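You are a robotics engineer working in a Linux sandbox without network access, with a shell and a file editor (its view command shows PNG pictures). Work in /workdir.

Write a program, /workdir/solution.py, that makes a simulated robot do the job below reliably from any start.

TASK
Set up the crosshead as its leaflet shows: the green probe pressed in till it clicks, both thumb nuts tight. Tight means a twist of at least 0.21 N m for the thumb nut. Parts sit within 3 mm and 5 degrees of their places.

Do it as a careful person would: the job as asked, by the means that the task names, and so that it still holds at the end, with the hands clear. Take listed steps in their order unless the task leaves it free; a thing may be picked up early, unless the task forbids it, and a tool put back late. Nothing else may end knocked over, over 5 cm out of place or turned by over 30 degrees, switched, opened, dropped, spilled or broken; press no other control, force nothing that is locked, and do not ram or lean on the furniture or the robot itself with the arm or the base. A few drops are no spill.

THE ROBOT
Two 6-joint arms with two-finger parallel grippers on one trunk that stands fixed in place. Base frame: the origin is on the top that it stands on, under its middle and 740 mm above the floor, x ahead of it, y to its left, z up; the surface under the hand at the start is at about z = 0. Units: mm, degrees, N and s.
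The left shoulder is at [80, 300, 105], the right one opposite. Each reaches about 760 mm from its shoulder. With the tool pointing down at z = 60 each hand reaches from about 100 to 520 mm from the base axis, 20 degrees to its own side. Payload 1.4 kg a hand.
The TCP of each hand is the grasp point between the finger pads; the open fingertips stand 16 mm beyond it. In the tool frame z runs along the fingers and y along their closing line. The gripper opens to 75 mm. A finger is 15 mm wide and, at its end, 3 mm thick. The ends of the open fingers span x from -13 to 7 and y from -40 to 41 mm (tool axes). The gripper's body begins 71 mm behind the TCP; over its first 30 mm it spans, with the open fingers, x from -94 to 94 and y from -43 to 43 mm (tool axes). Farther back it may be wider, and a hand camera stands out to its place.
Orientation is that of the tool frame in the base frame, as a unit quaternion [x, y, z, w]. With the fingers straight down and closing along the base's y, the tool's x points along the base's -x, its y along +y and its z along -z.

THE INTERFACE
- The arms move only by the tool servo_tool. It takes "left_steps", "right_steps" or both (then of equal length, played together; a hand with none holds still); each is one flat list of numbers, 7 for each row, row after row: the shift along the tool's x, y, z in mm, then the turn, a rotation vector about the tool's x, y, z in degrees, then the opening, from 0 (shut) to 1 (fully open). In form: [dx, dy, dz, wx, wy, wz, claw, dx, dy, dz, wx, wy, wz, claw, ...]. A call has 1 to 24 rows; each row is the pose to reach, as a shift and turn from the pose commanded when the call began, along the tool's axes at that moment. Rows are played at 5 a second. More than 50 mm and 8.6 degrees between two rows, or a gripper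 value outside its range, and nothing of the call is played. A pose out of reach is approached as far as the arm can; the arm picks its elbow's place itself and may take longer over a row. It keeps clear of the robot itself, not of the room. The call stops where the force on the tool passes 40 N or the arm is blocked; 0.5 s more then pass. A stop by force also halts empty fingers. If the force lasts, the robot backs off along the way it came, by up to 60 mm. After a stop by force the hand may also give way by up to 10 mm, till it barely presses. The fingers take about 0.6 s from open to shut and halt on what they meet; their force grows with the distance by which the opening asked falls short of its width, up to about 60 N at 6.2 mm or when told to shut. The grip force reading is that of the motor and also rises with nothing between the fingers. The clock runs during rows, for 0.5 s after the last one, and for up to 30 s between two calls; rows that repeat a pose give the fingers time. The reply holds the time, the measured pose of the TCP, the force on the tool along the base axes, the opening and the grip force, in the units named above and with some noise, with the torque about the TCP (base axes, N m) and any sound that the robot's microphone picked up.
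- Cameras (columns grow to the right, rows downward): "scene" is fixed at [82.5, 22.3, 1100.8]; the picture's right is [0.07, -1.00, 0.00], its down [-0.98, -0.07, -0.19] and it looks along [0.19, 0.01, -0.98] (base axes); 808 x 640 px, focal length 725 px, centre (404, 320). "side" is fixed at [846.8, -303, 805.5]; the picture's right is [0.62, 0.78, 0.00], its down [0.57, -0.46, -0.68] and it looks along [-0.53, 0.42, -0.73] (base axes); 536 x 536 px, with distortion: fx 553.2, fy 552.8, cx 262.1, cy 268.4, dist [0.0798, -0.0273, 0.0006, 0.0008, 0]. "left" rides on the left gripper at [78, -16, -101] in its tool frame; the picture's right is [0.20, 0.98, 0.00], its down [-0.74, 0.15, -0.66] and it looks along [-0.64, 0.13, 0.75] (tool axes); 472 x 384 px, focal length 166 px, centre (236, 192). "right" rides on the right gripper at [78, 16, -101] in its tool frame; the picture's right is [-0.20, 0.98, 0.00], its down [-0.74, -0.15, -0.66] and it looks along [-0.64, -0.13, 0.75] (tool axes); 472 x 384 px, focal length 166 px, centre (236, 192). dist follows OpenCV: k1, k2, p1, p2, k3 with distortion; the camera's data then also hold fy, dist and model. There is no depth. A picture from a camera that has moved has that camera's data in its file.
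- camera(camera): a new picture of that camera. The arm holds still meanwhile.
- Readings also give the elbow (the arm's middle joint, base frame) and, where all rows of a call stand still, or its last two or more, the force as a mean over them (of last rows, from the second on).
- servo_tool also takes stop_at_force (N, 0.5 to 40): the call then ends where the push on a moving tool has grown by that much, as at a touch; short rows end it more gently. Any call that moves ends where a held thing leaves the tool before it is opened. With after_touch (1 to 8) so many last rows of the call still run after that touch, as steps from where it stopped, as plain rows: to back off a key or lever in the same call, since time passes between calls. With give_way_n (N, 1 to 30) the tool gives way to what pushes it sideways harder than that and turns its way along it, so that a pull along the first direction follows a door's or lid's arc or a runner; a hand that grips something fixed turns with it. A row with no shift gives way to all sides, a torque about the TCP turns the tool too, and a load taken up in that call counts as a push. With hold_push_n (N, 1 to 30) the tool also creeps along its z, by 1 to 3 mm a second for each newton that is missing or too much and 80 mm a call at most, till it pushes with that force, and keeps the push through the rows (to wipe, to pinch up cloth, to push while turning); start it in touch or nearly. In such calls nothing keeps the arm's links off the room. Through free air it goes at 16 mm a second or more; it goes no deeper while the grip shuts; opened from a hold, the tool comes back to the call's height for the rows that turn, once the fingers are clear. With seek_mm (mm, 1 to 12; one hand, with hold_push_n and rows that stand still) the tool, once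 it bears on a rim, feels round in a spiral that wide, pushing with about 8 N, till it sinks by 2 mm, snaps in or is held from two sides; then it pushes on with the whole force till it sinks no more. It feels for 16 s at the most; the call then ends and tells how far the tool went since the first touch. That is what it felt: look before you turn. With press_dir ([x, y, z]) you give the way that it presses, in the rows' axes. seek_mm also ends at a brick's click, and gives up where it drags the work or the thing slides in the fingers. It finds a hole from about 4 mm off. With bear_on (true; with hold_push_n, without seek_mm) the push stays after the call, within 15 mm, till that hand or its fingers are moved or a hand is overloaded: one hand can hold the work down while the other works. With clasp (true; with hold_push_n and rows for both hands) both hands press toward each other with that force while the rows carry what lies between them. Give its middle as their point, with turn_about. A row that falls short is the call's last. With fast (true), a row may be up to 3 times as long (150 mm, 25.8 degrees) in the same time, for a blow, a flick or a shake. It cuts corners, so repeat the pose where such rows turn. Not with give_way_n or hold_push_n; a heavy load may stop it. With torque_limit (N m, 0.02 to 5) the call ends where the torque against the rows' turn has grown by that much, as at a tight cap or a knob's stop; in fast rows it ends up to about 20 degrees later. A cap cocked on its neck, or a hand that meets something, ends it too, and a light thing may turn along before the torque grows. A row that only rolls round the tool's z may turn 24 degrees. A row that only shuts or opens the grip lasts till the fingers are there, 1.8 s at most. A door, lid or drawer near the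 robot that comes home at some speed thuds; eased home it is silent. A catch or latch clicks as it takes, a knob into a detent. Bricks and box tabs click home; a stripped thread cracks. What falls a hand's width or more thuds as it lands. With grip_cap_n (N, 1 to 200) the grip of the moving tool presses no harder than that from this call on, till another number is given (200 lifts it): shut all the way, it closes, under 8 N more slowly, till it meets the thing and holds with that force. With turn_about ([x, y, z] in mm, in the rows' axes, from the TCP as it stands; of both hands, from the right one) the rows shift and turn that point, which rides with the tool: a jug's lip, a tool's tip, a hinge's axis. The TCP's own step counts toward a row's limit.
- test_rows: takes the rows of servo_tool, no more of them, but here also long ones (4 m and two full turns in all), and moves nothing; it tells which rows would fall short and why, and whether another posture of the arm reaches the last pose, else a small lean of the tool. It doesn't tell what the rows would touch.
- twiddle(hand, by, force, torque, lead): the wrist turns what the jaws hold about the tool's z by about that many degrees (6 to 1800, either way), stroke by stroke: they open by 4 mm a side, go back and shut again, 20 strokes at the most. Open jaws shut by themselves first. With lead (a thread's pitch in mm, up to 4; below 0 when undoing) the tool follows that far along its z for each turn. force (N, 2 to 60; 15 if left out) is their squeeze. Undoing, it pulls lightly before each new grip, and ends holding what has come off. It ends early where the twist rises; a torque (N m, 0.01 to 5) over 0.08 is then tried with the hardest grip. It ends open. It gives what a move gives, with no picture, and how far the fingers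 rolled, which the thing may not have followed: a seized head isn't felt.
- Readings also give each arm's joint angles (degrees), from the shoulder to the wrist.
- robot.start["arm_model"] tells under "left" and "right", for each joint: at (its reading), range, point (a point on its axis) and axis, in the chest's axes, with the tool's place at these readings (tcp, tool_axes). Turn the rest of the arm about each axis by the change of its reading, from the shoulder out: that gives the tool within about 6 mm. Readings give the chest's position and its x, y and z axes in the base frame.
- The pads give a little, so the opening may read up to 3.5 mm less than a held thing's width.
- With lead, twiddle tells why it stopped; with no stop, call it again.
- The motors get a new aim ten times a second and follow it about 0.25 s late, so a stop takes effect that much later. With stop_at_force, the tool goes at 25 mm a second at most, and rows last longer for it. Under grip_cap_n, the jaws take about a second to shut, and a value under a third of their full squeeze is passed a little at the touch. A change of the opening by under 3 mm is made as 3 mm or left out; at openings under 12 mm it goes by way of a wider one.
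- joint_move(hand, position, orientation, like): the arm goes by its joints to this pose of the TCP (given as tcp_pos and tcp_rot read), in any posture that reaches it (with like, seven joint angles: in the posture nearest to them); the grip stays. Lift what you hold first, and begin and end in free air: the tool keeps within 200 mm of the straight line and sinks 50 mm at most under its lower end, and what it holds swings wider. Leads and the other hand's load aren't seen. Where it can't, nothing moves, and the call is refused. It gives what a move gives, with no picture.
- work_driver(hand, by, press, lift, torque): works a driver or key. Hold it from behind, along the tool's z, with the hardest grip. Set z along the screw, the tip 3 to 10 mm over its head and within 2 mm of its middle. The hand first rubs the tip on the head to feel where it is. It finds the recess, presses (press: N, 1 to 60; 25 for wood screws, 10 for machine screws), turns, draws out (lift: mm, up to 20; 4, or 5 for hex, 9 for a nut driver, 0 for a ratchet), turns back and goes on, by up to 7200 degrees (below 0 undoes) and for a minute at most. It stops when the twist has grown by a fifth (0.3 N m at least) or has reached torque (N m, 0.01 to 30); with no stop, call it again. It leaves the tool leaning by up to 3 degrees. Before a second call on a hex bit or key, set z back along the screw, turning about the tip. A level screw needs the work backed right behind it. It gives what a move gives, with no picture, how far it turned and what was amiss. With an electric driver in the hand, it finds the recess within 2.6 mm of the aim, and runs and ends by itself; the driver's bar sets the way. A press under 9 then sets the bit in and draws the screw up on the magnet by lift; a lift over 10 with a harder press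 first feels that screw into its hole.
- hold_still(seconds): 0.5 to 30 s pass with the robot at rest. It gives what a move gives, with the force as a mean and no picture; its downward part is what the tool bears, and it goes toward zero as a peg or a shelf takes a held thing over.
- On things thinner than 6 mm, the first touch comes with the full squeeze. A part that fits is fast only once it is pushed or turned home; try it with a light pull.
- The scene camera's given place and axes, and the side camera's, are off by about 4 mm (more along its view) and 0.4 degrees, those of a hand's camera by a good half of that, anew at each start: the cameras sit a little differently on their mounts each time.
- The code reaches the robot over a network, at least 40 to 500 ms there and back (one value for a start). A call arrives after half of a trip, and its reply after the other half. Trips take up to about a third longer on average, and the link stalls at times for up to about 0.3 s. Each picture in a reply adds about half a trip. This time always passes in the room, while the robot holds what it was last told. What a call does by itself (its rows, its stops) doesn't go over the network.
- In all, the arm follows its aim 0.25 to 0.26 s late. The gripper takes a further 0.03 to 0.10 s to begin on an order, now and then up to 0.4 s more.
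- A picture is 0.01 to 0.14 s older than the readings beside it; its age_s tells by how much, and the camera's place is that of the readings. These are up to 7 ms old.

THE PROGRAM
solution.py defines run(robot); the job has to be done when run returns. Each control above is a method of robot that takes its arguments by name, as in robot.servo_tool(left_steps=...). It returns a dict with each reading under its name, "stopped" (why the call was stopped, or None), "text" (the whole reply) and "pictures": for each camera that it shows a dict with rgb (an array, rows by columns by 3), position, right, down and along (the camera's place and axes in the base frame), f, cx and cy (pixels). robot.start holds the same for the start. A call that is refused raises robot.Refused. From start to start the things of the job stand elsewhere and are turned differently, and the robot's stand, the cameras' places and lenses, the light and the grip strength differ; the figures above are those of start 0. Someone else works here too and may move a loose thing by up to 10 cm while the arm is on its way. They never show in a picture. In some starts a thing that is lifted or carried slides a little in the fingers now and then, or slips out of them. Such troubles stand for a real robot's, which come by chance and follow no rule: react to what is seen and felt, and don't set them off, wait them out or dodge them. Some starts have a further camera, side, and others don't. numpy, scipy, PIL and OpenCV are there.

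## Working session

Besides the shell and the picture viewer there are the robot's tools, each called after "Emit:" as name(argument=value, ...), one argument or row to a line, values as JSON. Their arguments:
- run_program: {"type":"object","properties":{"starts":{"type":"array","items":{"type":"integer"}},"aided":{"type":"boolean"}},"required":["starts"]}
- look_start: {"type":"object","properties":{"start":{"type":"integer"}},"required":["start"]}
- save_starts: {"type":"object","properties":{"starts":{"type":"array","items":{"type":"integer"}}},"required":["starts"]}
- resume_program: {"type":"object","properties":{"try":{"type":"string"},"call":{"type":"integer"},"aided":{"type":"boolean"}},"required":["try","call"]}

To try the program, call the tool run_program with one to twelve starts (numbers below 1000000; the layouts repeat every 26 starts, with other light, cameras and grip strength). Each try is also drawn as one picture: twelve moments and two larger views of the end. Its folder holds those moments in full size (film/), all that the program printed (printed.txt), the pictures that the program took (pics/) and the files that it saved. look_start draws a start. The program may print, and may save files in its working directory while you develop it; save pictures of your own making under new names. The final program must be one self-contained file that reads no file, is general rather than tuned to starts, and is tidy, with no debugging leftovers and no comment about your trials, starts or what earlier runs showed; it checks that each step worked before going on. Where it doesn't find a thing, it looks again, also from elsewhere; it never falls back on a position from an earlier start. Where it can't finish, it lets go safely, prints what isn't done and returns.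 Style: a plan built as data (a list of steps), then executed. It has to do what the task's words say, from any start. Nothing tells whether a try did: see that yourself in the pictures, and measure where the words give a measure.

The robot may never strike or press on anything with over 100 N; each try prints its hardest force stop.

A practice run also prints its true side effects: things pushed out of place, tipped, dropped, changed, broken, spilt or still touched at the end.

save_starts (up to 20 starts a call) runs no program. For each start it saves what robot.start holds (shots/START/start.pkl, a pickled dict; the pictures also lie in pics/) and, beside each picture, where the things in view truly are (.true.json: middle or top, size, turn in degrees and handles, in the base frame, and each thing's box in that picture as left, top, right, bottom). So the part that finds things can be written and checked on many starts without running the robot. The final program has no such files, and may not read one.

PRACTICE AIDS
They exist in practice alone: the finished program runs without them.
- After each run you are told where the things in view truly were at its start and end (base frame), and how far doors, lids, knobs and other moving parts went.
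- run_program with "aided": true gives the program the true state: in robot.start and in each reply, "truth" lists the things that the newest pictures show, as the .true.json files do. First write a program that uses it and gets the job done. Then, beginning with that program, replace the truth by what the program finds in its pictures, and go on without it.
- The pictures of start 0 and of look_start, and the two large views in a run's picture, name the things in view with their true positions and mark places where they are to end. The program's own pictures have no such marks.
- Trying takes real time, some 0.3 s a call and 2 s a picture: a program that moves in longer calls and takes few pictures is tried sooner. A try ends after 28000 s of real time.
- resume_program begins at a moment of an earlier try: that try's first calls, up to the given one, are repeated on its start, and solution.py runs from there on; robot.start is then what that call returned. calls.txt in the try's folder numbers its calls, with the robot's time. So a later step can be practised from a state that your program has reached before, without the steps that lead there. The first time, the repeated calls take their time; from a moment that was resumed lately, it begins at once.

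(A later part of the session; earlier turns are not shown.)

```bash
cd /workdir; cat src/i_*.py src/z_*.py
```

```text
# ---------------------------------------------------------------- the job

PARKED = np.array([-130.0, 0, 55, 80, 90, 0])
PART_COUNTS = {"heater": 4, "collar": 2, "nut": 2}
EASY = 14.0         # the cost up to which a hold is taken without a closer search
RAKE_LENGTH = 60.0


class Job:
    """What is known of the table, and the steps that can be done on it."""

    def __init__(self, robot):
        self.robot = robot
        self.arms = [Arm(robot, side) for side in ("left", "right")]
        self.things = [Thing("post", POST, np.eye(4), True)]
        self.things += [Thing("base", ARM_BASE, flat(*arm.chain.base[:2]), True) for arm in self.arms]
        self.block, self.table, self.doubts = None, None, []
        self.seated, self.turned, self.drag = {}, {}, {}

    def known(self, *kinds):
        return [t for t in self.things if t.kind in kinds]

    def loose(self, kind):
        """The parts of a kind that are left to fit; one that sticks on the block goes before the others."""
        parts = [t for t in self.known(kind) if not t.fixed]
        return [t for t in parts if t.place[2] > 30] or parts

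    def others(self, *things):
        return [t for t in self.things if t not in things]

    def solids(self, *things):
        """What may stand between a hand camera and these things."""
        return [(t.shape, t.T) for t in self.known(*SHAPES, "block", "rack") if t not in things]

    def doubted(self, thing):
        """How often a close look has failed to find such a thing in this place."""
        return sum(t.kind == thing.kind and norm(t.place - thing.place) < 25 for t in self.doubts)

    # ------------------------------------------------------------ keeping the arms out of the way

    def unfold(self):
        """Lifts both hands from where they start, swinging aside first if the leaflet is in the way."""
        view, maps = self.overview(self.robot.start["pictures"]["scene"])
        leaflets = [Thing("leaflet", LEAFLET, T) for score, T in spot(view, maps, LEAFLET_LOOK, 1) if score > 0.85]
        for arm in self.arms:
            starts = [np.r_[arm.q[0] + swing, arm.q[1:]] for swing in (0, 7, -7)]
            ways = [[q, np.r_[q[0], min(q[1], PARKED[1]), q[2:]], np.r_[q[0], PARKED[1:]], PARKED] for q in starts]
            gaps = [clearance(arm.spheres(np.linspace(*way[:2], 12), OPENING), leaflets).min() for way in ways]
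            dbg("unfold", gaps)
            arm.sweep(ways[np.minimum(gaps, 8).argmax()])

    def park(self, arm, swing=PARKED[0]):
        """Folds the arm high over its base and swings it out of the way."""
        folded, parked = np.r_[min(arm.q[0], 20), PARKED[1:]], np.r_[swing, PARKED[1:]]
        if np.abs(arm.q - folded).max() > 3:
            arm.sweep([*route(arm, folded, self.others(arm.held)), parked])
        elif np.abs(arm.q - parked).max() > 3:
            arm.sweep([parked])

    def clear_way(self, worker=None):
        for arm in self.arms:
            if arm is not worker:
                self.park(arm)

    # ------------------------------------------------------------ looking over the table

    def picture(self, camera):
        return self.robot.camera(camera=camera)["pictures"][camera]

    def colours(self, view):
        covered = []
        for arm in self.arms:
            shoulder, elbow, _, _ = arm.chain.links(arm.q)
            covered += [*arm.spheres(arm.q, arm.opening), *((*p, 50) for p in np.linspace(shoulder, elbow, 6))]
        return colour_maps(view, covered)

    def overview(self, picture, align=False):
        """The view of a fixed camera and its colour maps; `align` corrects the camera's place by the block."""
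        view = View(picture, camera_pose(picture))
        if align:
            T = self.block.T
            fit = search_shape(view, BLOCK, T, np.array([20, 20, 5, 0, 0, 1]), shifts(T, 30, 2), reaches=(4, 3, 2, 1.5))
            view.T = (T @ inverse(fit.T) if fit.agreement > 0.5 else np.eye(4)) @ view.T
        return view, self.colours(view)

    def overviews(self):
        """Views of the table from the fixed cameras with the arms here and there, and how far each is trusted."""
        for swing in (PARKED[0], -50):
            for arm in self.arms:
                self.park(arm, swing)
            view, maps = self.overview(self.picture("scene"))
            if swing == PARKED[0]:
                self.table = view, maps["table"].copy()
            yield view, maps, 1.0
            if "side" in self.robot.start["pictures"] and self.block:
                yield *self.overview(self.picture("side"), align=True), 0.65

    def close_views(self):
        """Views of the table from the hands' cameras."""
        for arm in self.arms:
            self.clear_way(arm)
            for reach, headings in ((400, range(-80, 81, 32)), (200, range(80, -81, -40))):
                for heading in np.array(headings, float):
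                    place = arm.chain.base * (1, 1, 0) + about(2, heading) @ (reach, 0, 160)
                    q = arm.posture(pose(tool_turn(reach / 20, heading), place))
                    if arm.chain.slack(q) > 2 and min(clearance(arm.spheres(q, OPENING), self.things), arm.chain.self_gap(q)) > 25:
                        arm.sweep(route(arm, q, self.things))
                        view = arm.look()
                        yield view, self.colours(view), 0.8

    def find_fixtures(self):
        """Finds the block, the probe's rack and the leaflet."""
        for view, maps, _ in self.overviews():
            for _, T in spot(view, maps, BLOCK_LOOK, 1) if self.block is None else ():
                fits = [fit_shape(view, BLOCK, T @ flat(0, 0, yaw), np.array([5, 5, 0, 0, 0, 4]), reaches=(4, 3, 2, 1.5))
                        for yaw in (0, 90, 180, 270)]
                darkness = [sample(maps["hole"], view.project(carry(f.T, (*PROBE_HOLE, TOP)))[None])[0] for f in fits]
                dbg("block", [f.agreement for f in fits], darkness)
                fit = fits[int(np.argmax([f.agreement + 0.2 * dark for f, dark in zip(fits, darkness)]))]
                if fit.agreement > 0.5:
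                    self.block = Thing("block", BLOCK, fit.T, True)
                    self.things.append(self.block)
            for look, shape in ((RACK_LOOK, RACK), (LEAFLET_LOOK, LEAFLET)):
                for score, T in spot(view, maps, look, 1) if not self.known(look.kind) else ():
                    dbg(look.kind, score, T[:2, 3], bearing(T[:, 0]))
                    self.things += [Thing(look.kind, shape, T, True)] * int(score > 0.55)
            if len(self.known("block", "rack", "leaflet")) == 3:
                break
        if self.block is None:
            raise Trouble("the crosshead's block is not in sight")

    def candidates(self, view, maps, kinds):
        """What may be loose parts in a view, as (score, thing)."""
        furniture = self.known("block", "leaflet", "base", "post")
        for thing in furniture:
            blank(view, maps, thing)
        return [(score * 0.5 ** self.doubted(part), part) for score, part in spot_parts(view, maps, kinds, self.solids())
                if min(norm((part.place - arm.chain.base)[:2]) for arm in self.arms) < 850
                and min(t.shape.distance(carry(inverse(t.T), part.place + 5 * UP)) for t in furniture) > 10]

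    def gather(self, views, found, kept):
        """Takes in view after view; after each it notes the likeliest parts so far and yields their scores."""
        missing = {kind: PART_COUNTS.get(kind, 1) - sum(t.kind == kind for t in kept) for kind in SHAPES}
        for view, maps, trust in views:
            self.things, chosen = kept, {}
            found += [(score * trust, part) for score, part in self.candidates(view, maps, [k for k in SHAPES if missing[k]])]
            for score, part in sorted(found, key=lambda f: -f[0]):
                wanted = sum(t.kind == part.kind for t in chosen) < missing[part.kind]
                if score > 0.3 and wanted and not any(overlap(t, part) for t in chosen):
                    chosen[part] = score
            self.things = kept + list(chosen)
            dbg("found", len(chosen), "of", sum(missing.values()), *[(t.kind, round(float(s), 2), t.place[:2].round().tolist()) for t, s in chosen.items()])
            yield [*chosen.values()] + [0.0] * (sum(missing.values()) - len(chosen))

    def find_parts(self, needed=None):
        """Looks for the loose parts anew, from one place after another while some are missing or doubtful.

        The hands go searching only for the kind that is needed now.
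        """
        found, kept = [], [t for t in self.things if t.fixed or t.place[2] > 30]
        for count, scores in enumerate(self.gather(self.overviews(), found, kept)):
            if min(scores, default=1) > 0.55 - 0.07 * count:
                break
        if needed and not self.loose(needed):
            for _ in self.gather(self.close_views(), found, kept):
                if self.loose(needed):
                    break

    # ------------------------------------------------------------ looking closely

    def travel(self, arm, T):
        arm.sweep(route(arm, arm.posture(T), self.others(arm.held)))

    def locate(self, arm, view, thing, span):
        """Fits a thing's edges to a hand camera's view, searching `span` mm round its known place."""
        hiders = self.solids(thing, arm.held)
        hiders += [(arm.held.shape, arm.pose @ arm.grip)] if arm.held else []
        step = max(norm(view.T[:3, 3] - carry(thing.T, thing.shape.middle)) / view.focal[0], span / 24)
        yaws = (-4, 0, 4) if span > 10 and (thing is self.block or len(stances(thing.kind, thing.T)) == 2) else (0,)
        lean = span / 6 if thing is self.block else 1.0
        spread = np.array([span, span, min(span, 8), lean, lean, 4])
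        fit = search_shape(view, thing.shape, thing.T, spread, shifts(thing.T, span, step, yaws), others=hiders,
                           pivot=level(thing.T), reaches=(4, 3, 2, 1.5, 1.5) if span > 30 else (3, 2, 1.5, 1.5))
        dbg_fit("locate " + thing.kind, view, thing.shape, fit, hiders)
        return fit

    def viewpoints(self, arm, point, distances):
        """Safe postures from which the hand camera sees a point."""
        R = tool_turn(np.array([5.0, 20, 35, 50])[:, None], np.arange(0, 360, 20.0)).reshape(-1, 1, 3, 3)
        aims = lattice((15, 70), (-35, 35), distances)
        q = arm.posture(pose(R, point - (R @ aims[..., None])[..., 0])).reshape(-1, 6)
        q = q[(arm.chain.slack(q) > 6) & (arm.chain.self_gap(q) > 25)]
        return q[clearance(arm.spheres(q, OPENING), self.things) > 32]

    def calibrate(self, side):
        """Learns how an arm truly moves from views of the block."""
        arm, top = next(arm for arm in self.arms if arm.side == side), carry(self.block.T, TOP * UP)
        self.clear_way(arm)
        options = self.viewpoints(arm, top, (130, 180))
        if len(options) < 12:
            options = self.viewpoints(arm, top, (130, 180, 230, 280, 330))
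        if not len(options):
            raise Trouble(f"the {side} hand gets no view of the block")
        chosen = [options[norm(options - np.median(options, 0), axis=1).argmin()]]
        while len(chosen) < 6:
            chosen.append(options[norm((options[:, None] - chosen) * (2, 1.5, 1, 1, 1, 0.5), axis=-1).min(1).argmax()])
        mounted = False
        for q in [chosen[0], *sorted(chosen[1:], key=lambda q: q[5])]:
            arm.sweep(route(arm, q, self.things))
            view = arm.look()
            mounted = mounted or arm.find_mount(view)
            fit = self.locate(arm, view, self.block, 40 if not arm.sightings else 15)
            if fit.agreement > 0.55:
                arm.calibrate(view, self.block, fit)
                dbg("calibrated", arm.side, mounted, arm.offsets, 100 * (arm.gains - 1), untwist(arm.stand), arm.mount[:3, 3])
        if len(arm.sightings) < 3:
            raise Trouble(f"the {side} hand's camera does not find the block")

    def see_block(self, arm, learn=True):
        """A view from the hand, and where the block stands for this arm in this posture."""
        view = arm.look()
        fit = self.locate(arm, view, self.block, 6)
        if fit.agreement > 0.5 and learn:
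            arm.calibrate(view, self.block, fit)
            fit = self.locate(arm, view, self.block, 3)
        return view, fit.T if fit.agreement > 0.5 else self.block.T

    def sight(self, arm, thing, landmark, span):
        """Looks at a loose part and notes where it stands."""
        view = arm.look()
        fit = self.locate(arm, view, thing, span)
        if fit.agreement < 0.5:
            self.things.remove(thing)
            self.doubts.append(thing)
            raise Trouble(f"the {thing.kind} is not where it was seen")
        seen = inverse(view.T) @ fit.T
        arm.calibrate(view, landmark, fit)
        spread = np.array([10, 10, 0.05, 0, 0, 6 * (len(stances(thing.kind, thing.T)) == 2)])
        fit = fit_shape(view, thing.shape, thing.T, spread, level(thing.T), view.T @ seen, self.solids(thing))
        dbg("sighted", thing.kind, (view.T @ seen)[:3, 3], fit.T[:3, 3], fit.agreement)
        thing.T = fit.T

    def close_in(self, arm, thing, aim, opening, rise):
        """Brings the hand over a part, looking from a little way off and from there; aim() is its pose at the part."""
        self.clear_way(arm)
        landmark, span = Thing(thing.kind, thing.shape, level(thing.T)), 45 if self.doubted(thing) else 26
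        arm.opening = OPENING
        offsets = [radius * side + up * UP for up in (95, 75, 55) for radius in (70, 40) for side in spokes(8)]
        postures = arm.posture(pose(p=np.array(offsets)) @ aim())
        postures = postures[(arm.chain.slack(postures) > 3) & (arm.chain.self_gap(postures) > 25)]
        x, y, z = (inverse(arm.forward(postures) @ arm.mount) @ np.r_[thing.place, 1]).T[:3]
        in_view = (y < -0.25 * z) & (y > -0.9 * z) & (np.abs(x) < z)
        for q in postures[in_view & (clearance(arm.spheres(postures, OPENING), self.things) > 22)][:1]:
            arm.sweep(route(arm, q, self.things))
            self.sight(arm, thing, landmark, span)
            span = 7
        arm.opening = min(opening, OPENING)
        self.travel(arm, raised(aim(), rise))
        self.sight(arm, thing, landmark, span)

    def check_grip(self, arm, view, floor=None):
        """Sees how the part lies in the fingers; `floor` is the height that its foot rests on, if it does."""
        T, shape = arm.pose @ arm.grip, arm.held.shape
        view.hiders, others = [(Jaws(GRIPS[arm.held.kind][0] + 3), arm.pose)], self.solids(arm.held)
        pivot, spread = pose(T[:3, :3], carry(arm.pose, (TIP - 3) * UP)), np.array([2.5, 0.7, 1, 0.5, 0.7, 0.5])
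        if floor is not None:
            ray = unit(arm.foot - view.T[:3, 3])
            pivot = T = shifted(T, ray * np.clip((floor - arm.foot[2]) / ray[2], -6, 6))
            spread = np.array([3, 0.7, 0.1, 0.5, 1, 0.5])
< truncated lines 270-300 >
...things) == 1)))] if seat else []
            for thing in things:
                take = Site(arm, stances(kind, thing.T, step), holds, width + 16, lift_height(thing), self.others(thing))
                options.append((arm, thing, [take, *puts]))
        for _ in range(60):
            totals = np.array([awkward + sum(site.costs.min(1) for site in sites) for _, _, sites in options])
            best, grip = np.unravel_index(totals.argmin(), totals.shape)
            if np.isinf(totals[best, grip]):
                break
            arm, thing, sites = options[best]
            stands = [site.stance(grip) for site in sites]
            if all(stand is not None for stand in stands):
                return Hold(totals[best, grip], arm, thing, holds[grip], *stands)
        return None

    def choose(self, things, seat=None):
        hold = self.best_hold(things, seat, fine=False)
        return hold if hold and hold.cost < EASY else self.best_hold(things, seat, fine=True)

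    def free_places(self, thing):
        """Bare places on the table; the roomy ones near the block come first."""
        places = lattice(range(130, 560, 30), range(-540, 541, 30), [0])
        view, bare = self.table
        ring = places[:, None] + circles(0, 0, thing.shape.radius, thing.shape.radius + 20)
        places = places[sample(bare, view.project(ring)).min(1) > 0.6]
        room = np.min([t.shape.distance(carry(inverse(t.T), places + 5 * UP)) for t in self.others(thing)], 0)
        room -= thing.shape.radius
        order = np.argsort(norm(places - self.block.place, axis=1) - 3 * np.minimum(room, 80))
        return places[order[room[order] > 25]]

    # ------------------------------------------------------------ taking and placing

    def take(self, hold):
        arm, thing = hold.arm, hold.thing
        width, rise = GRIPS[thing.kind][0], lift_height(thing)
        dbg("hold", thing.kind, arm.side, hold.cost, "tilt", round(np.degrees(np.arctan2(hold.grip[0, 2], -hold.grip[2, 2]))), carry(hold.grip, TIP * UP), *[round(bearing(s[:, 1]) - 90) for s in (hold.take, hold.put) if s is not None])

        def stance():
            return max(stances(thing.kind, thing.T), key=lambda stand: stand[:, 1] @ hold.take[:, 1])

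        self.close_in(arm, thing, lambda: holding(stance(), hold.grip), width + 16, rise)
        T = holding(stance(), hold.grip)
        arm.settle(raised(T, rise - 6), tolerance=1.5)
        arm.line(raised(T, 4), 6)
        arm.settle(T, tolerance=1)
        dbg("at grasp", untwist(inverse(T) @ arm.pose), arm.force)
        arm.set_opening(0, grip_cap_n=200)
        dbg("shut", arm.width, arm.reply[arm.side + "_finger_force"], untwist(inverse(T) @ arm.pose), arm.force)
        if not width - 4.5 < arm.width < width + 1.5:
            raise Trouble(f"the fingers missed the {thing.kind}")
        grip = inverse(arm.pose) @ stance()
        arm.held, arm.grip = thing, shifted(grip, (0, -carry(grip, GRIPS[thing.kind][1] * UP)[1], 0))
        arm.line(raised(arm.pose, rise), 8)
        self.check_grip(arm, arm.look())

    def let_go(self, arm, kind, rise):
        arm.held = None
        arm.set_opening(GRIPS[kind][0] + 8)
        arm.withdraw(rise)

    def set_down(self, arm, seat=None):
        """Stands the held part on a free place, if a seat is given on one from where it goes there with ease."""
        thing, rise = arm.held, lift_height(arm.held)
        places = thing.place[None] if thing.kind == "probe" else self.free_places(thing)
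        places = places[norm(places - arm.chain.base, axis=1) < 690][:70]
        stands = pose(about(2, np.arange(0, 360, 15.0)), places[:, None])
        costs = rate(arm, stands @ inverse(arm.grip), GRIPS[thing.kind][0] + 8, rise, self.others(thing))
        options = [row[cost.argmin()] for row, cost in zip(stands, costs) if cost.min() < costs.min() + 5]
        rated = []
        for T in (T for T in options[:20] if arm.reaches(T @ inverse(arm.grip))):
            thing.T = T
            onward = seat and self.best_hold([thing], seat, fine=False)
            rated.append((onward.cost if onward else 99 * bool(seat), len(rated), T))
            if rated[-1][0] < 9:
                break
        if not rated:
            raise Trouble(f"no place to set the {thing.kind} down")
        T = min(rated)[2]
        dbg("set down", T[:3, 3], bearing(T[:, 0]), [r[0] for r in rated])
        self.travel(arm, raised(T, rise) @ inverse(arm.grip))
        self.check_grip(arm, arm.look())
        arm.settle(raised(T, rise - 8) @ inverse(arm.grip), arm.grip[:3, 3])
        arm.line(raised(T, 4) @ inverse(arm.grip), 6)
        arm.line(raised(T, -3) @ inverse(arm.grip), 2, free=False)
        arm.bear(arm.foot, 1.5)
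        thing.T = shifted(T, (arm.foot - T[:3, 3]) * (1, 1, 0))
        self.let_go(arm, thing.kind, rise)

    def rake(self, thing):
        """Draws a part that no hand can take toward an arm, with the shut fingertips behind it."""
        others, radius, options = self.others(thing), thing.shape.radius, []
        tilts, rolls = np.arange(30, 68, 2.5)[:, None, None], np.array([-90.0, -75, -60, 60, 75, 90])
        for arm, slant in itertools.product(self.arms, (0, 15, -15, 30, -30)):
            heading = bearing(thing.place - arm.chain.base) + slant
            pull = -about(2, heading)[:, 0]
            track = thing.place + np.linspace(0, RAKE_LENGTH, 7)[:, None] * pull + (radius + 1) * UP
            R = (tool_turn(tilts, heading + np.arange(-20, 21, 5.0)[:, None]) @ about(2, rolls)).reshape(-1, 3, 3)
            reach = pose(R, 8 * UP - (radius + 5) * pull - R @ (TIP * UP))
            costs = sum(rate(arm, pose(p=place * (1, 1, 0)) @ reach, 0, 22, others) for place in track[[0, -1]])
            if clearance(np.c_[track, [radius] * 7], others) > 0:
                options.append((costs.min() + abs(slant) / 15, arm, pull, reach[costs.argmin()]))
        cost, arm, pull, reach = min(options, key=lambda o: o[0], default=(np.inf,) * 4)
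        if np.isinf(cost):
            raise Trouble(f"the {thing.kind} is out of reach")
        dbg("rake", arm.side, cost, pull, reach[:3, 2], reach[:3, 1], [o[0] for o in options])

        def behind():
            return shifted(reach, thing.place * (1, 1, 0))

        rise = max(thing.shape.height + 8, 22)
        self.close_in(arm, thing, behind, 20, rise)
        arm.set_opening(0, grip_cap_n=10)
        arm.settle(raised(behind(), rise - 6), tolerance=1.5)
        arm.line(behind(), 3, free=False)
        dbg("behind", untwist(inverse(behind()) @ arm.pose), arm.load(arm.pose[:3, 3]))
        arm.line(shifted(behind(), (RAKE_LENGTH + 5) * pull), 4, free=False)
        dbg("raked", arm.pose[:3, 3] - behind()[:3, 3], arm.load(arm.pose[:3, 3]))
        arm.withdraw(rise + 5)
        self.find_parts(thing.kind)

    def reach_for(self, seat):
        """The hold by which a part goes to its seat. A part that has none is first brought to a better place."""
        for _ in range(6):
            things = self.loose(seat.kind)
            if not things:
                raise Trouble(f"no {seat.kind} is in sight")
            direct = self.choose(things, seat)
            if direct and (direct.cost < 1.5 * EASY or seat.kind == "probe"):
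                return direct
            relay = self.choose(things)
            if direct and (not relay or direct.cost < relay.cost + 12):
                return direct
            if relay:
                self.take(relay)
                self.set_down(relay.arm, seat)
            else:
                self.rake(things[0])
        raise Trouble(f"no way to bring the {seat.kind} to its seat")

    def fit(self, seat):
        """Takes a part, sets it in its seat and sees that it sits there."""
        hold = self.reach_for(seat)
        arm, thing, dropped = hold.arm, hold.thing, False
        self.take(hold)
        try:
            Insertion(self, seat, hold).run()
        except Trouble:
            dropped = arm.held is None and norm(arm.foot - seat.frame(self.block.T)[:3, 3]) < seat.rise + 15
            if not dropped:
                raise
        lowest = seat.rest if seat.kind == "nut" else 0
        thing.T = raised(seat.frame(self.block.T), lowest)
        self.let_go(arm, seat.kind, seat.rise - seat.rest + 5)
        height = self.inspect(arm, thing, seat, lowest)
        if height is None and dropped:
            self.things.remove(thing)
            raise Trouble(f"the {seat.kind} fell off the block")
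        if height is not None and height > lowest + 3.5 and not (seat.kind == "probe" and arm.sounds & CLICKS):
            thing.T = raised(thing.T, height - lowest)
            raise Trouble(f"the {seat.kind} stands too high")
        thing.fixed, self.seated[seat] = True, thing

    # ------------------------------------------------------------ turning the nuts

    def strokes(self, seat):
        """The arm, the tilt and the headings, clockwise, of the longest stroke that turns a nut."""
        place, tilts, found = seat.frame(self.block.T)[:3, 3] - NUT_GRIP * UP, np.arange(-10, 46, 5.0), []
        for arm in self.arms:
            headings = bearing(place - arm.chain.base) + np.arange(110, -111, -5.0)
            costs = rate(arm, grasp("nut", place, tilts[:, None], headings), 46, 4, self.others(self.seated[seat]))
            for tilt, row in zip(tilts, costs):
                for able, run in itertools.groupby(zip(row < 12, headings), key=lambda pair: pair[0]):
                    run = [heading for _, heading in run]
                    found += [(min(5 * len(run), 165) - 2 * abs(tilt), arm, tilt, run)] * int(able and len(run) > 6)
        if not found:
            raise Trouble("no way to turn the nut")
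        _, arm, tilt, run = max(found, key=lambda f: f[0])
        spare = max(len(run) - 33, 0) // 2
        return arm, tilt, run[spare], run[-1 - spare]

    def straddle(self, seat):
        """Sets open fingers round a nut."""
        arm, tilt, first, last = self.strokes(seat)
        dbg("strokes", arm.side, tilt, first, last)
        self.clear_way(arm)
        arm.opening, middle = 46, (first + last) / 2
        above = raised(grasp("nut", seat.frame(self.block.T)[:3, 3], tilt + np.arange(0, 25, 5.0), middle), 23)
        self.travel(arm, above[np.argmax(arm.chain.slack(arm.posture(above)) > 3)])
        place = seat.frame(self.see_block(arm)[1])[:3, 3] - NUT_GRIP * UP
        arm.line(grasp("nut", place, tilt, middle), 6)
        return Wrench(arm, place, tilt, first, last)

    def run_down(self, seat):
        """Screws a nut down till it almost touches, so that the plate stays level."""
        wrench, needed = self.straddle(seat), (seat.rest - 0.5) / PITCH * 360
        while (left := needed - self.turned.get(seat, 0)) > 10:
            wrench.regrip(20)
            self.turned[seat] = self.turned.get(seat, 0) + max(wrench.turn(left, 14), 10)
            self.drag.setdefault(seat, []).append(wrench.twist)
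            dbg("stroke", self.turned[seat], wrench.arm.width, wrench.twist, wrench.arm.reply[wrench.arm.side + "_wrist_torque"][2])
        self.seated[seat].T = seat.frame(self.block.T)
        wrench.leave()
        if (height := self.inspect(wrench.arm, self.seated[seat], seat, 0) or 0) > 4:
            self.turned[seat] = (seat.rest - height) / PITCH * 360
            raise Trouble("the nut has not run down")

    def tighten(self, seat):
        """Turns a nut on till it holds the full twist without giving way."""
        wrench, drag = self.straddle(seat), np.clip(np.median(self.drag[seat]), 0.05, 0.2)
        for _ in range(14):
            if wrench.snug(drag + 0.36) and wrench.holds(TIGHT + drag):
                return wrench.leave()
        raise Trouble("the nut does not come tight")

    # ------------------------------------------------------------ running the plan

    def free_hands(self, seat=None):
        """Sets down what a hand still holds, and draws the open hands up from the work."""
        for arm in self.arms:
            if np.abs(arm.q - PARKED)[1:].max() < 4:
                continue
            arm.failures.append(arm.pose)
            if arm.held and arm.width > GRIPS[arm.held.kind][0] - 6:
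                arm.withdraw(45)
                self.set_down(arm, seat)
            else:
                arm.held = None
                arm.set_opening(arm.width + 14)
                arm.withdraw(40)

    def perform(self, step):
        """Does a step; after trouble it frees the hands, looks again and tries anew. Returns what stood in the way."""
        seat, trouble = next((a for a in step.arguments if isinstance(a, Seat)), None), None
        for _ in range(7):
            try:
                if trouble and self.block:
                    self.free_hands(seat)
                    self.find_parts(seat.kind if seat and seat not in self.seated else None)
                step.action(self, *step.arguments)
                return None
            except (Trouble, self.robot.Refused) as error:
                dbg("TROUBLE", error)
                trouble = str(error)
        return trouble

    def withdraw(self):
        """Leaves the table with empty hands, as far as that can be done safely."""
        for action in (self.free_hands, self.clear_way):
            with contextlib.suppress(Trouble, self.robot.Refused):
                action()
# ---------------------------------------------------------------- the plan


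@dataclass(frozen=True)
class Step:
    title: str
    action: object
    arguments: tuple = ()


def fitting(*seats):
    return [Step(f"fit the {seat.kind}", Job.fit, (seat,)) for seat in seats]


NUTS = [Seat("nut", (x, y, 140), 10, 22, 7) for x, y in STUDS]
PLAN = [
    Step("lift the hands", Job.unfold),
    Step("find the crosshead", Job.find_fixtures),
    Step("find the parts", Job.find_parts),
    *(Step(f"calibrate the {side} arm", Job.calibrate, (side,)) for side in ("right", "left")),
    *fitting(Seat("sleeve", (0, 0, 40), 30, 42),
             Seat("guider", (0, 0, 68.5), 11.5, 24),
             Seat("ring", (0, 0, 80), 8.5, 40),
             Seat("carrier", (0, 0, 90), 6, 32),
             Seat("die", (0, 0, 104), 8, 20),
             *(Seat("heater", (x, y, 32.5), 37.5, 49) for x, y in HEATER_HOLES),
             Seat("probe", (*PROBE_HOLE, 46), 24, 35, 9),
             Seat("plate", (0, 0, 121), 29, 40),
             *(Seat("collar", (x, y, 131), 19, 30) for x, y in STUDS)),
    *(step for nut in NUTS for step in (*fitting(nut), Step("run the nut down", Job.run_down, (nut,)))),
    *(Step("tighten the nut", Job.tighten, (nut,)) for nut in (NUTS[1], NUTS[0], NUTS[1])),
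    Step("clear the hands", Job.clear_way),
]


def run(robot):
    job = Job(robot)
    for done, step in enumerate(PLAN):
        if trouble := job.perform(step):
            job.withdraw()
            print(f"Stopped: {trouble}. Not done: {', '.join(left.title for left in PLAN[done:])}.")
            return
    print("The crosshead is set up.")
```

```bash
cd /workdir; sed -n 262,305p src/i_job.py; ls dev; cat dev/t6.py; cat dev/build.py; cat dev/ed.py
```

```text
        """Sees how the part lies in the fingers; `floor` is the height that its foot rests on, if it does."""
        T, shape = arm.pose @ arm.grip, arm.held.shape
        view.hiders, others = [(Jaws(GRIPS[arm.held.kind][0] + 3), arm.pose)], self.solids(arm.held)
        pivot, spread = pose(T[:3, :3], carry(arm.pose, (TIP - 3) * UP)), np.array([2.5, 0.7, 1, 0.5, 0.7, 0.5])
        if floor is not None:
            ray = unit(arm.foot - view.T[:3, 3])
            pivot = T = shifted(T, ray * np.clip((floor - arm.foot[2]) / ray[2], -6, 6))
            spread = np.array([3, 0.7, 0.1, 0.5, 1, 0.5])
        fit = search_shape(view, shape, T, spread, shifts(T, 3.2, 0.8), pivot=pivot, others=others)
        dbg_fit("grip " + arm.held.kind, view, shape, fit, others)
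        if fit.agreement < 0.65 and floor is None:
            slides = np.array([pivot @ twist((x, 0, z, 0, turn, 0)) @ inverse(pivot) @ T
                               for x, z, turn in lattice(range(-8, 9), range(-9, 10), range(-24, 25, 4))])
            slid = search_shape(view, shape, T, np.array([4, 1, 4, 1, 10, 1]), slides, tries=5, pivot=pivot, others=others)
            dbg_fit("slid " + arm.held.kind, view, shape, slid, others)
            fit = slid if slid.agreement > fit.agreement + 0.15 else fit
        arm.grip = inverse(arm.pose) @ (fit.T if fit.agreement > 0.45 else T)

    def inspect(self, arm, thing, seat, lowest):
        """How high over its seat a part shows, `lowest` being where it should be; None if it does not show."""
        view, block = self.see_block(arm, learn=False)
        shape, frame, hiders = thing.shape, seat.frame(block), self.solids(thing)
        fits = [fit_shape(view, shape, raised(frame, height), np.array([0.4, 0.4, 1.5, 0.3, 0.3, 0.5]), others=hiders)
                for height in np.arange(lowest, seat.entry + 3, 3.0)]
        heights = np.array([fit.T[2, 3] - frame[2, 3] for fit in fits])
        best = np.argmax([fit.agreement for fit in fits] - 0.12 * (heights > lowest + 3))
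        dbg_fit("inspect " + seat.kind, view, shape, fits[best], hiders)
        dbg("verified", seat.kind, fits[best].agreement, fits[best].count, heights[best] - lowest, [f.agreement for f in fits])
        return heights[best] if fits[best].agreement > 0.5 else None

    # ------------------------------------------------------------ choosing holds

    def best_hold(self, things, seat, fine):
        """The best way to take one of some like parts and, if a seat is given, to bring it there."""
        kind, step, options = things[0].kind, 5.0 if fine else 10.0, []
        width, (holds, awkward) = GRIPS[kind][0], grips(kind, fine, firm=not fine or bool(seat) and kind == "plate")
        for arm in self.arms:
            puts = [Site(arm, stances(kind, seat.frame(self.block.T), step), holds, width + 8, seat.rise,
                         self.others(*things * (len(things) == 1)))] if seat else []
            for thing in things:
                take = Site(arm, stances(kind, thing.T, step), holds, width + 16, lift_height(thing), self.others(thing))
                options.append((arm, thing, [take, *puts]))
        for _ in range(60):
            totals = np.array([awkward + sum(site.costs.min(1) for site in sites) for _, _, sites in options])
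__pycache__
build.py
cal2.py
cal3.py
cal4.py
calstudy.py
e1.py
e2.py
e3.py
ed.py
fake.py
fit2.py
fit3.py
fitparts.py
hooks.py
lg.sh
lib.py
sheet.py
t1.py
t10.py
t11.py
t12.py
t13.py
t14.py
t15.py
t16.py
t17.py
t18.py
t19.py
t2.py
t20.py
t21.py
t22.py
t23.py
t24.py
t25.py
t26.py
t27.py
t3.py
t4.py
t5.py
t6.py
t7.py
t8.py
t9.py
tw.py
x0.py
x1.py
x2.py
zoom.py
from fake import *
import sys
class Stop(Exception): pass
def make(s):
    things,arms=world(s)
    class R:
        start=start(s); Refused=KeyError
        def test_rows(**k): return dict(text='')
    job=Job(R); job.things=things; job.block=things[0]; P=R.start['pictures']['scene']; v=View(P,camera_pose(P)); job.table=v,np.ones(v.rgb.shape[:2],np.float32)
    return job
if __name__=='__main__':
  for s in map(int,sys.argv[1:]):
    job=make(s); out=[]; t0=time.time()
    def desc(h): return '%s%d%s(%d)'%(h.arm.side[0].upper(),round(np.degrees(np.arctan2(h.grip[0,2],-h.grip[2,2]))),'' if abs(carry(h.grip,TIP*UP)[0])<5 else '*',h.cost)
    def take(h): out.append('RELAY '+h.thing.kind+desc(h)); h.arm.held,h.arm.grip=h.thing,inverse(h.grip)
    def stop(*a): raise Stop(a)
    job.take=take; job.travel=stop; job.close_in=stop; sd=job.set_down; rk=job.rake
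    def set_down(arm,seat):
        try: sd(arm,seat)
        except Stop: out.append('to%s'%arm.held.place[:2].round()); arm.held=None
    def rake(t):
        try: rk(t)
        except Stop as e: a=e.args[0]; T=a[2](); d=unit((t.place-carry(T,TIP*UP))*(1,1,0)); t.T=shifted(t.T,60*d); out.append('RAKE %s %s'%(a[0].side,d[:2]))
    job.set_down=set_down; job.rake=rake
    for step in PLAN:
        if step.action is not Job.fit: continue
        seat=step.arguments[0]
        try: h=job.reach_for(seat)
        except Trouble as e: out.append('!!%s'%e); continue
        if h.cost>12: out.append(seat.kind[:3]+':'+desc(h))
        h.thing.T=seat.frame(job.block.T); h.thing.fixed=True; job.seated[seat]=h.thing
    for n in NUTS:
        try: a,t,f,l=job.strokes(n); out.append('%s%d/%d'%(a.side[0],t,f-l))
        except (Trouble,KeyError) as e: out.append('!!%s'%e)
    print(s,'%ds'%(time.time()-t0),*out,flush=True)
"""build.py [final | extra.py]"""
import glob,sys,re
src='\n\n\n'.join(open(f).read().strip('\n') for f in sorted(glob.glob('/workdir/src/*.py')))+'\n'
a=sys.argv[1] if len(sys.argv)>1 else ''
if a=='final': src=re.sub(r'(?m)^ *dbg(_fit)?\(.*\n','',src)
else: src="import os; os.environ['OMP_NUM_THREADS']=os.environ['OPENBLAS_NUM_THREADS']='1'\n"+src+'\n\n'+open('/workdir/dev/hooks.py').read()+(open(a).read() if a else '')
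open('/workdir/solution.py','w').write(src); compile(src,'s','exec'); print(len(src.splitlines()),'lines')
class Ed:
    def __init__(s,n):
        import glob; s.p=glob.glob('/workdir/src/%s*.py'%n)[0]; s.s=open(s.p).read()
    def rep(s,a,b):
        assert s.s.count(a)==1,(s.s.count(a),a); s.s=s.s.replace(a,b); return s
    def cut(s,a,b,new=''):
        """replace from a up to (not including) b"""
        i=s.s.index(a); j=s.s.index(b,i+1) if b else len(s.s); old=s.s[i:j]; s.s=s.s[:i]+new+s.s[j:]; return old
    def save(s): open(s.p,'w').write(s.s)
```

```bash
cd /workdir; cat dev/t27.py; cat dev/hooks.py 2>/dev/null | head -150; cat dev/lg.sh; nproc
```

```text
from fake import *
exec(open('t23.py').read().split('for s,kind')[0])
def report(arm,P,op,rise,oth,lab):
    q=arm.posture(np.array([P,raised(P,rise)])); sl=arm.chain.slack(q).min(0); ok=sl>2
    if not ok.any(): print('unreachable'); return
    sp=arm.spheres(q[:,ok],op); sp=sp[...,(sp[0,0,:,3]>5),:]; g=clearance(sp,oth).min(0); k=g.argmax(); i=[a[k] for a in np.nonzero(ok)]
    print('  gap',g.max().round(1),[round(float(l[j]),1) for l,j in zip(lab,i)],[(o.kind,float(clearance(sp[:,k],[o]).min().round())) for o in oth if clearance(sp[:,k],[o]).min()<clearance(sp[:,k],[]).min()+3],'table',clearance(sp[:,k],[]).min().round(),'slack',sl[tuple(i)].round(1))
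t,arm,arms,oth=far(14,'heater'); TL=np.arange(40,76,2.5); H=np.arange(-60,60,2.5)
for dz in (0,6):
  for b in (0,-10,10,-20,20):
    print(dz,b,end=''); S=pose(about(2,H)@about(0,b),t.place+48*UP)@flat(0,0,0,-48)
    report(arm,S@grasp('heater',dz*UP,TL,0)[:,None],32,32,oth,(TL,H))
t,arm,arms,oth=far(6,'nut'); out=bearing(t.place-arm.chain.base); print([ (o.T[:3,3],bearing(o.T[:,0])) for o in oth if o.kind=='leaflet'])
TL=np.arange(30,76,2.5); H=np.arange(-40,61,2.5); RL=np.arange(-120,121,7.5); R=tool_turn(TL[:,None,None],out+H[:,None])@about(2,RL)
for da in (0,15,30,45):
  for back in (0,30,60):
    d=about(2,out+da)[:,0]; print(da,back,end=''); report(arm,pose(R,t.place+(20-back)*d+8*UP-R@(0,0,TIP)),0,22,oth,(TL,H,RL))
import time as _t, pickle as _pk, traceback as _tb
np.set_printoptions(precision=2,suppress=True,linewidth=220)
_LOG=open('log.txt','w',buffering=1); _N=[0,0,0.]; _T0=_t.time(); _FITS=[]
def _f(a):
    if isinstance(a,(float,np.floating)): return '%.2f'%a
    if isinstance(a,list): return '['+' '.join(_f(x) for x in a)+']'
    return str(a)
def dbg(*a): _LOG.write('%d t%.0f '%(_N[0],_N[2])+' '.join(_f(x) for x in a)+'\n')
def dbg_fit(tag,view,shape,fit,others):
    _N[1]+=1; dbg('#%d'%_N[1],tag,'agree %.2f n %d'%(fit.agreement,fit.count))
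    c=view.project(carry(fit.T,shape.middle+(UP*0 if shape is not BLOCK else UP*0))); d=norm(view.T[:3,3]-carry(fit.T,shape.middle)); half=float(np.clip(1.3*shape.reach*view.focal[0]/d,28,130)); k=160/half
    M=np.array([[k,0,k*(half-c[0])],[0,k,k*(half-c[1])]],float)
    im=cv2.warpAffine((255*(np.clip(view.rgb,0,255)/255)**.8).astype(np.uint8)[:,:,::-1].copy(),M,(320,320),flags=cv2.INTER_CUBIC)
    o=Outline(view,shape,fit.T,others)
    if len(o.points):
        for p in o.at(fit.T)[0]@M[:,:2].T+M[:,2]: cv2.circle(im,tuple(np.round(p*4).astype(int)),4,(0,0,255),-1,cv2.LINE_AA,2)
    cv2.putText(im,'%s %.2f'%(tag,fit.agreement),(3,314),0,.5,(0,255,255),1); cv2.imwrite('f%03d.jpg'%_N[1],im,[cv2.IMWRITE_JPEG_QUALITY,92])
    _FITS.append(dict(truth=_TR.get('now'),given=view.given,i=_N[1],call=_N[0],tag=tag,cam=view.T.copy(),T=fit.T.copy(),tool=view.hiders[0][1] if view.hiders else None,width=2*view.hiders[0][0].half if view.hiders else None,agree=fit.agreement))
_TR={}
_KEYS={'stopped','text','pictures','truth'}
class _Robot:
    def __init__(s,r): s._r=r; s.start=r.start; s.Refused=r.Refused
    def __getattr__(s,n):
        f=getattr(s._r,n)
        def g(**k):
            r=f(**k); _N[0]+=1; _N[2]=r.get('clock',_N[2])
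            if r.get('stopped'): dbg('STOPPED',r['stopped'])
            for key in r:
                if key not in _KEYS and key not in s.start and not any(w in key for w in ('mean force','joints allow','taken','stopped in','stops so far')) and n!='test_rows': dbg('KEY',n,key,str(r[key])[:200])
            if 'truth' in r and r.get('pictures'):
                _TR['now']=r['truth']
                for t in r['truth']:
                    old=[o for o in _TR.setdefault(t['name'],[]) if norm(np.subtract(o[:3],t['centre']))<2.5 and abs(o[3]-t['tilt'])<3]
                    if not old:
                        _TR[t['name']].append([*t['centre'],t['tilt']])
                        if _N[0]>3: dbg('TRUTH',t['name'],np.array(t['centre']),t['tilt'])
            return r
        return g
import sys as _sys, types as _ty
def _named(robot): return dict(SHAPES,BLOCK=BLOCK,RACK=RACK,POST=POST,LEAFLET=LEAFLET,ARM_BASE=ARM_BASE,robot=robot)
def _mod(): m=_ty.ModuleType(__name__); m.__dict__.update(globals()); _sys.modules[__name__]=m
def _dump(job,name):
    _mod(); ids={id(v):k for k,v in _named(job.robot).items()}
    ids.update({id(a.reply):'reply' for a in job.arms})
    if job.table: ids[id(job.table)]='table'
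    class P(_pk.Pickler):
        def persistent_id(s,o): return ids.get(id(o))
    P(open('state_%s.pkl'%name,'wb')).dump((job,_N[0])); dbg('STATE',name,'call',_N[0])
def _load(robot,path):
    _mod(); d=_named(robot); d['reply']=robot.start; d['table']=None
    class U(_pk.Unpickler):
        def persistent_load(s,k): return d[k]
    job,_N[0]=U(open(path,'rb')).load(); return job
_perform=Job.perform
def _perf(job,step):
    _dump(job,[i for i,x in enumerate(PLAN) if x is step][0]); return _perform(job,step)
Job.perform=_perf
_run=run
def run(robot):
    try: globals().get('devrun',_run)(_Robot(robot))
    except Exception: dbg(_tb.format_exc()); print(_tb.format_exc()[-400:])
    finally: _pk.dump(_FITS,open('fits.pkl','wb')); dbg('END real %.0f'%(_t.time()-_T0))
_vinit=View.__init__
def _vi(s,p,*a): _vinit(s,p,*a); s.given=np.array(p['position'])
View.__init__=_vi
_cal=Arm.calibrate
def _c(arm,*a): _cal(arm,*a); arm.sightings[-1].lag=arm.aim-arm.q; arm.sightings[-1].held=arm.held and arm.held.kind
Arm.calibrate=_c
#!/bin/bash
# lg.sh [run] : compact log
r=${1:-$(ls -d /workdir/runs/*|tail -1)}; [ -d "$r" ] || r=$(ls -d /workdir/runs/$1*|tail -1)
grep -v -E " (found|calibrated) |stops so far|^left_|^right_|changed by as much" $r/log.txt | sed -E 's/ +/ /g; s/\[ /[/g; s/Step\(kind=//' | cut -c1-${W:-220}
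2
```

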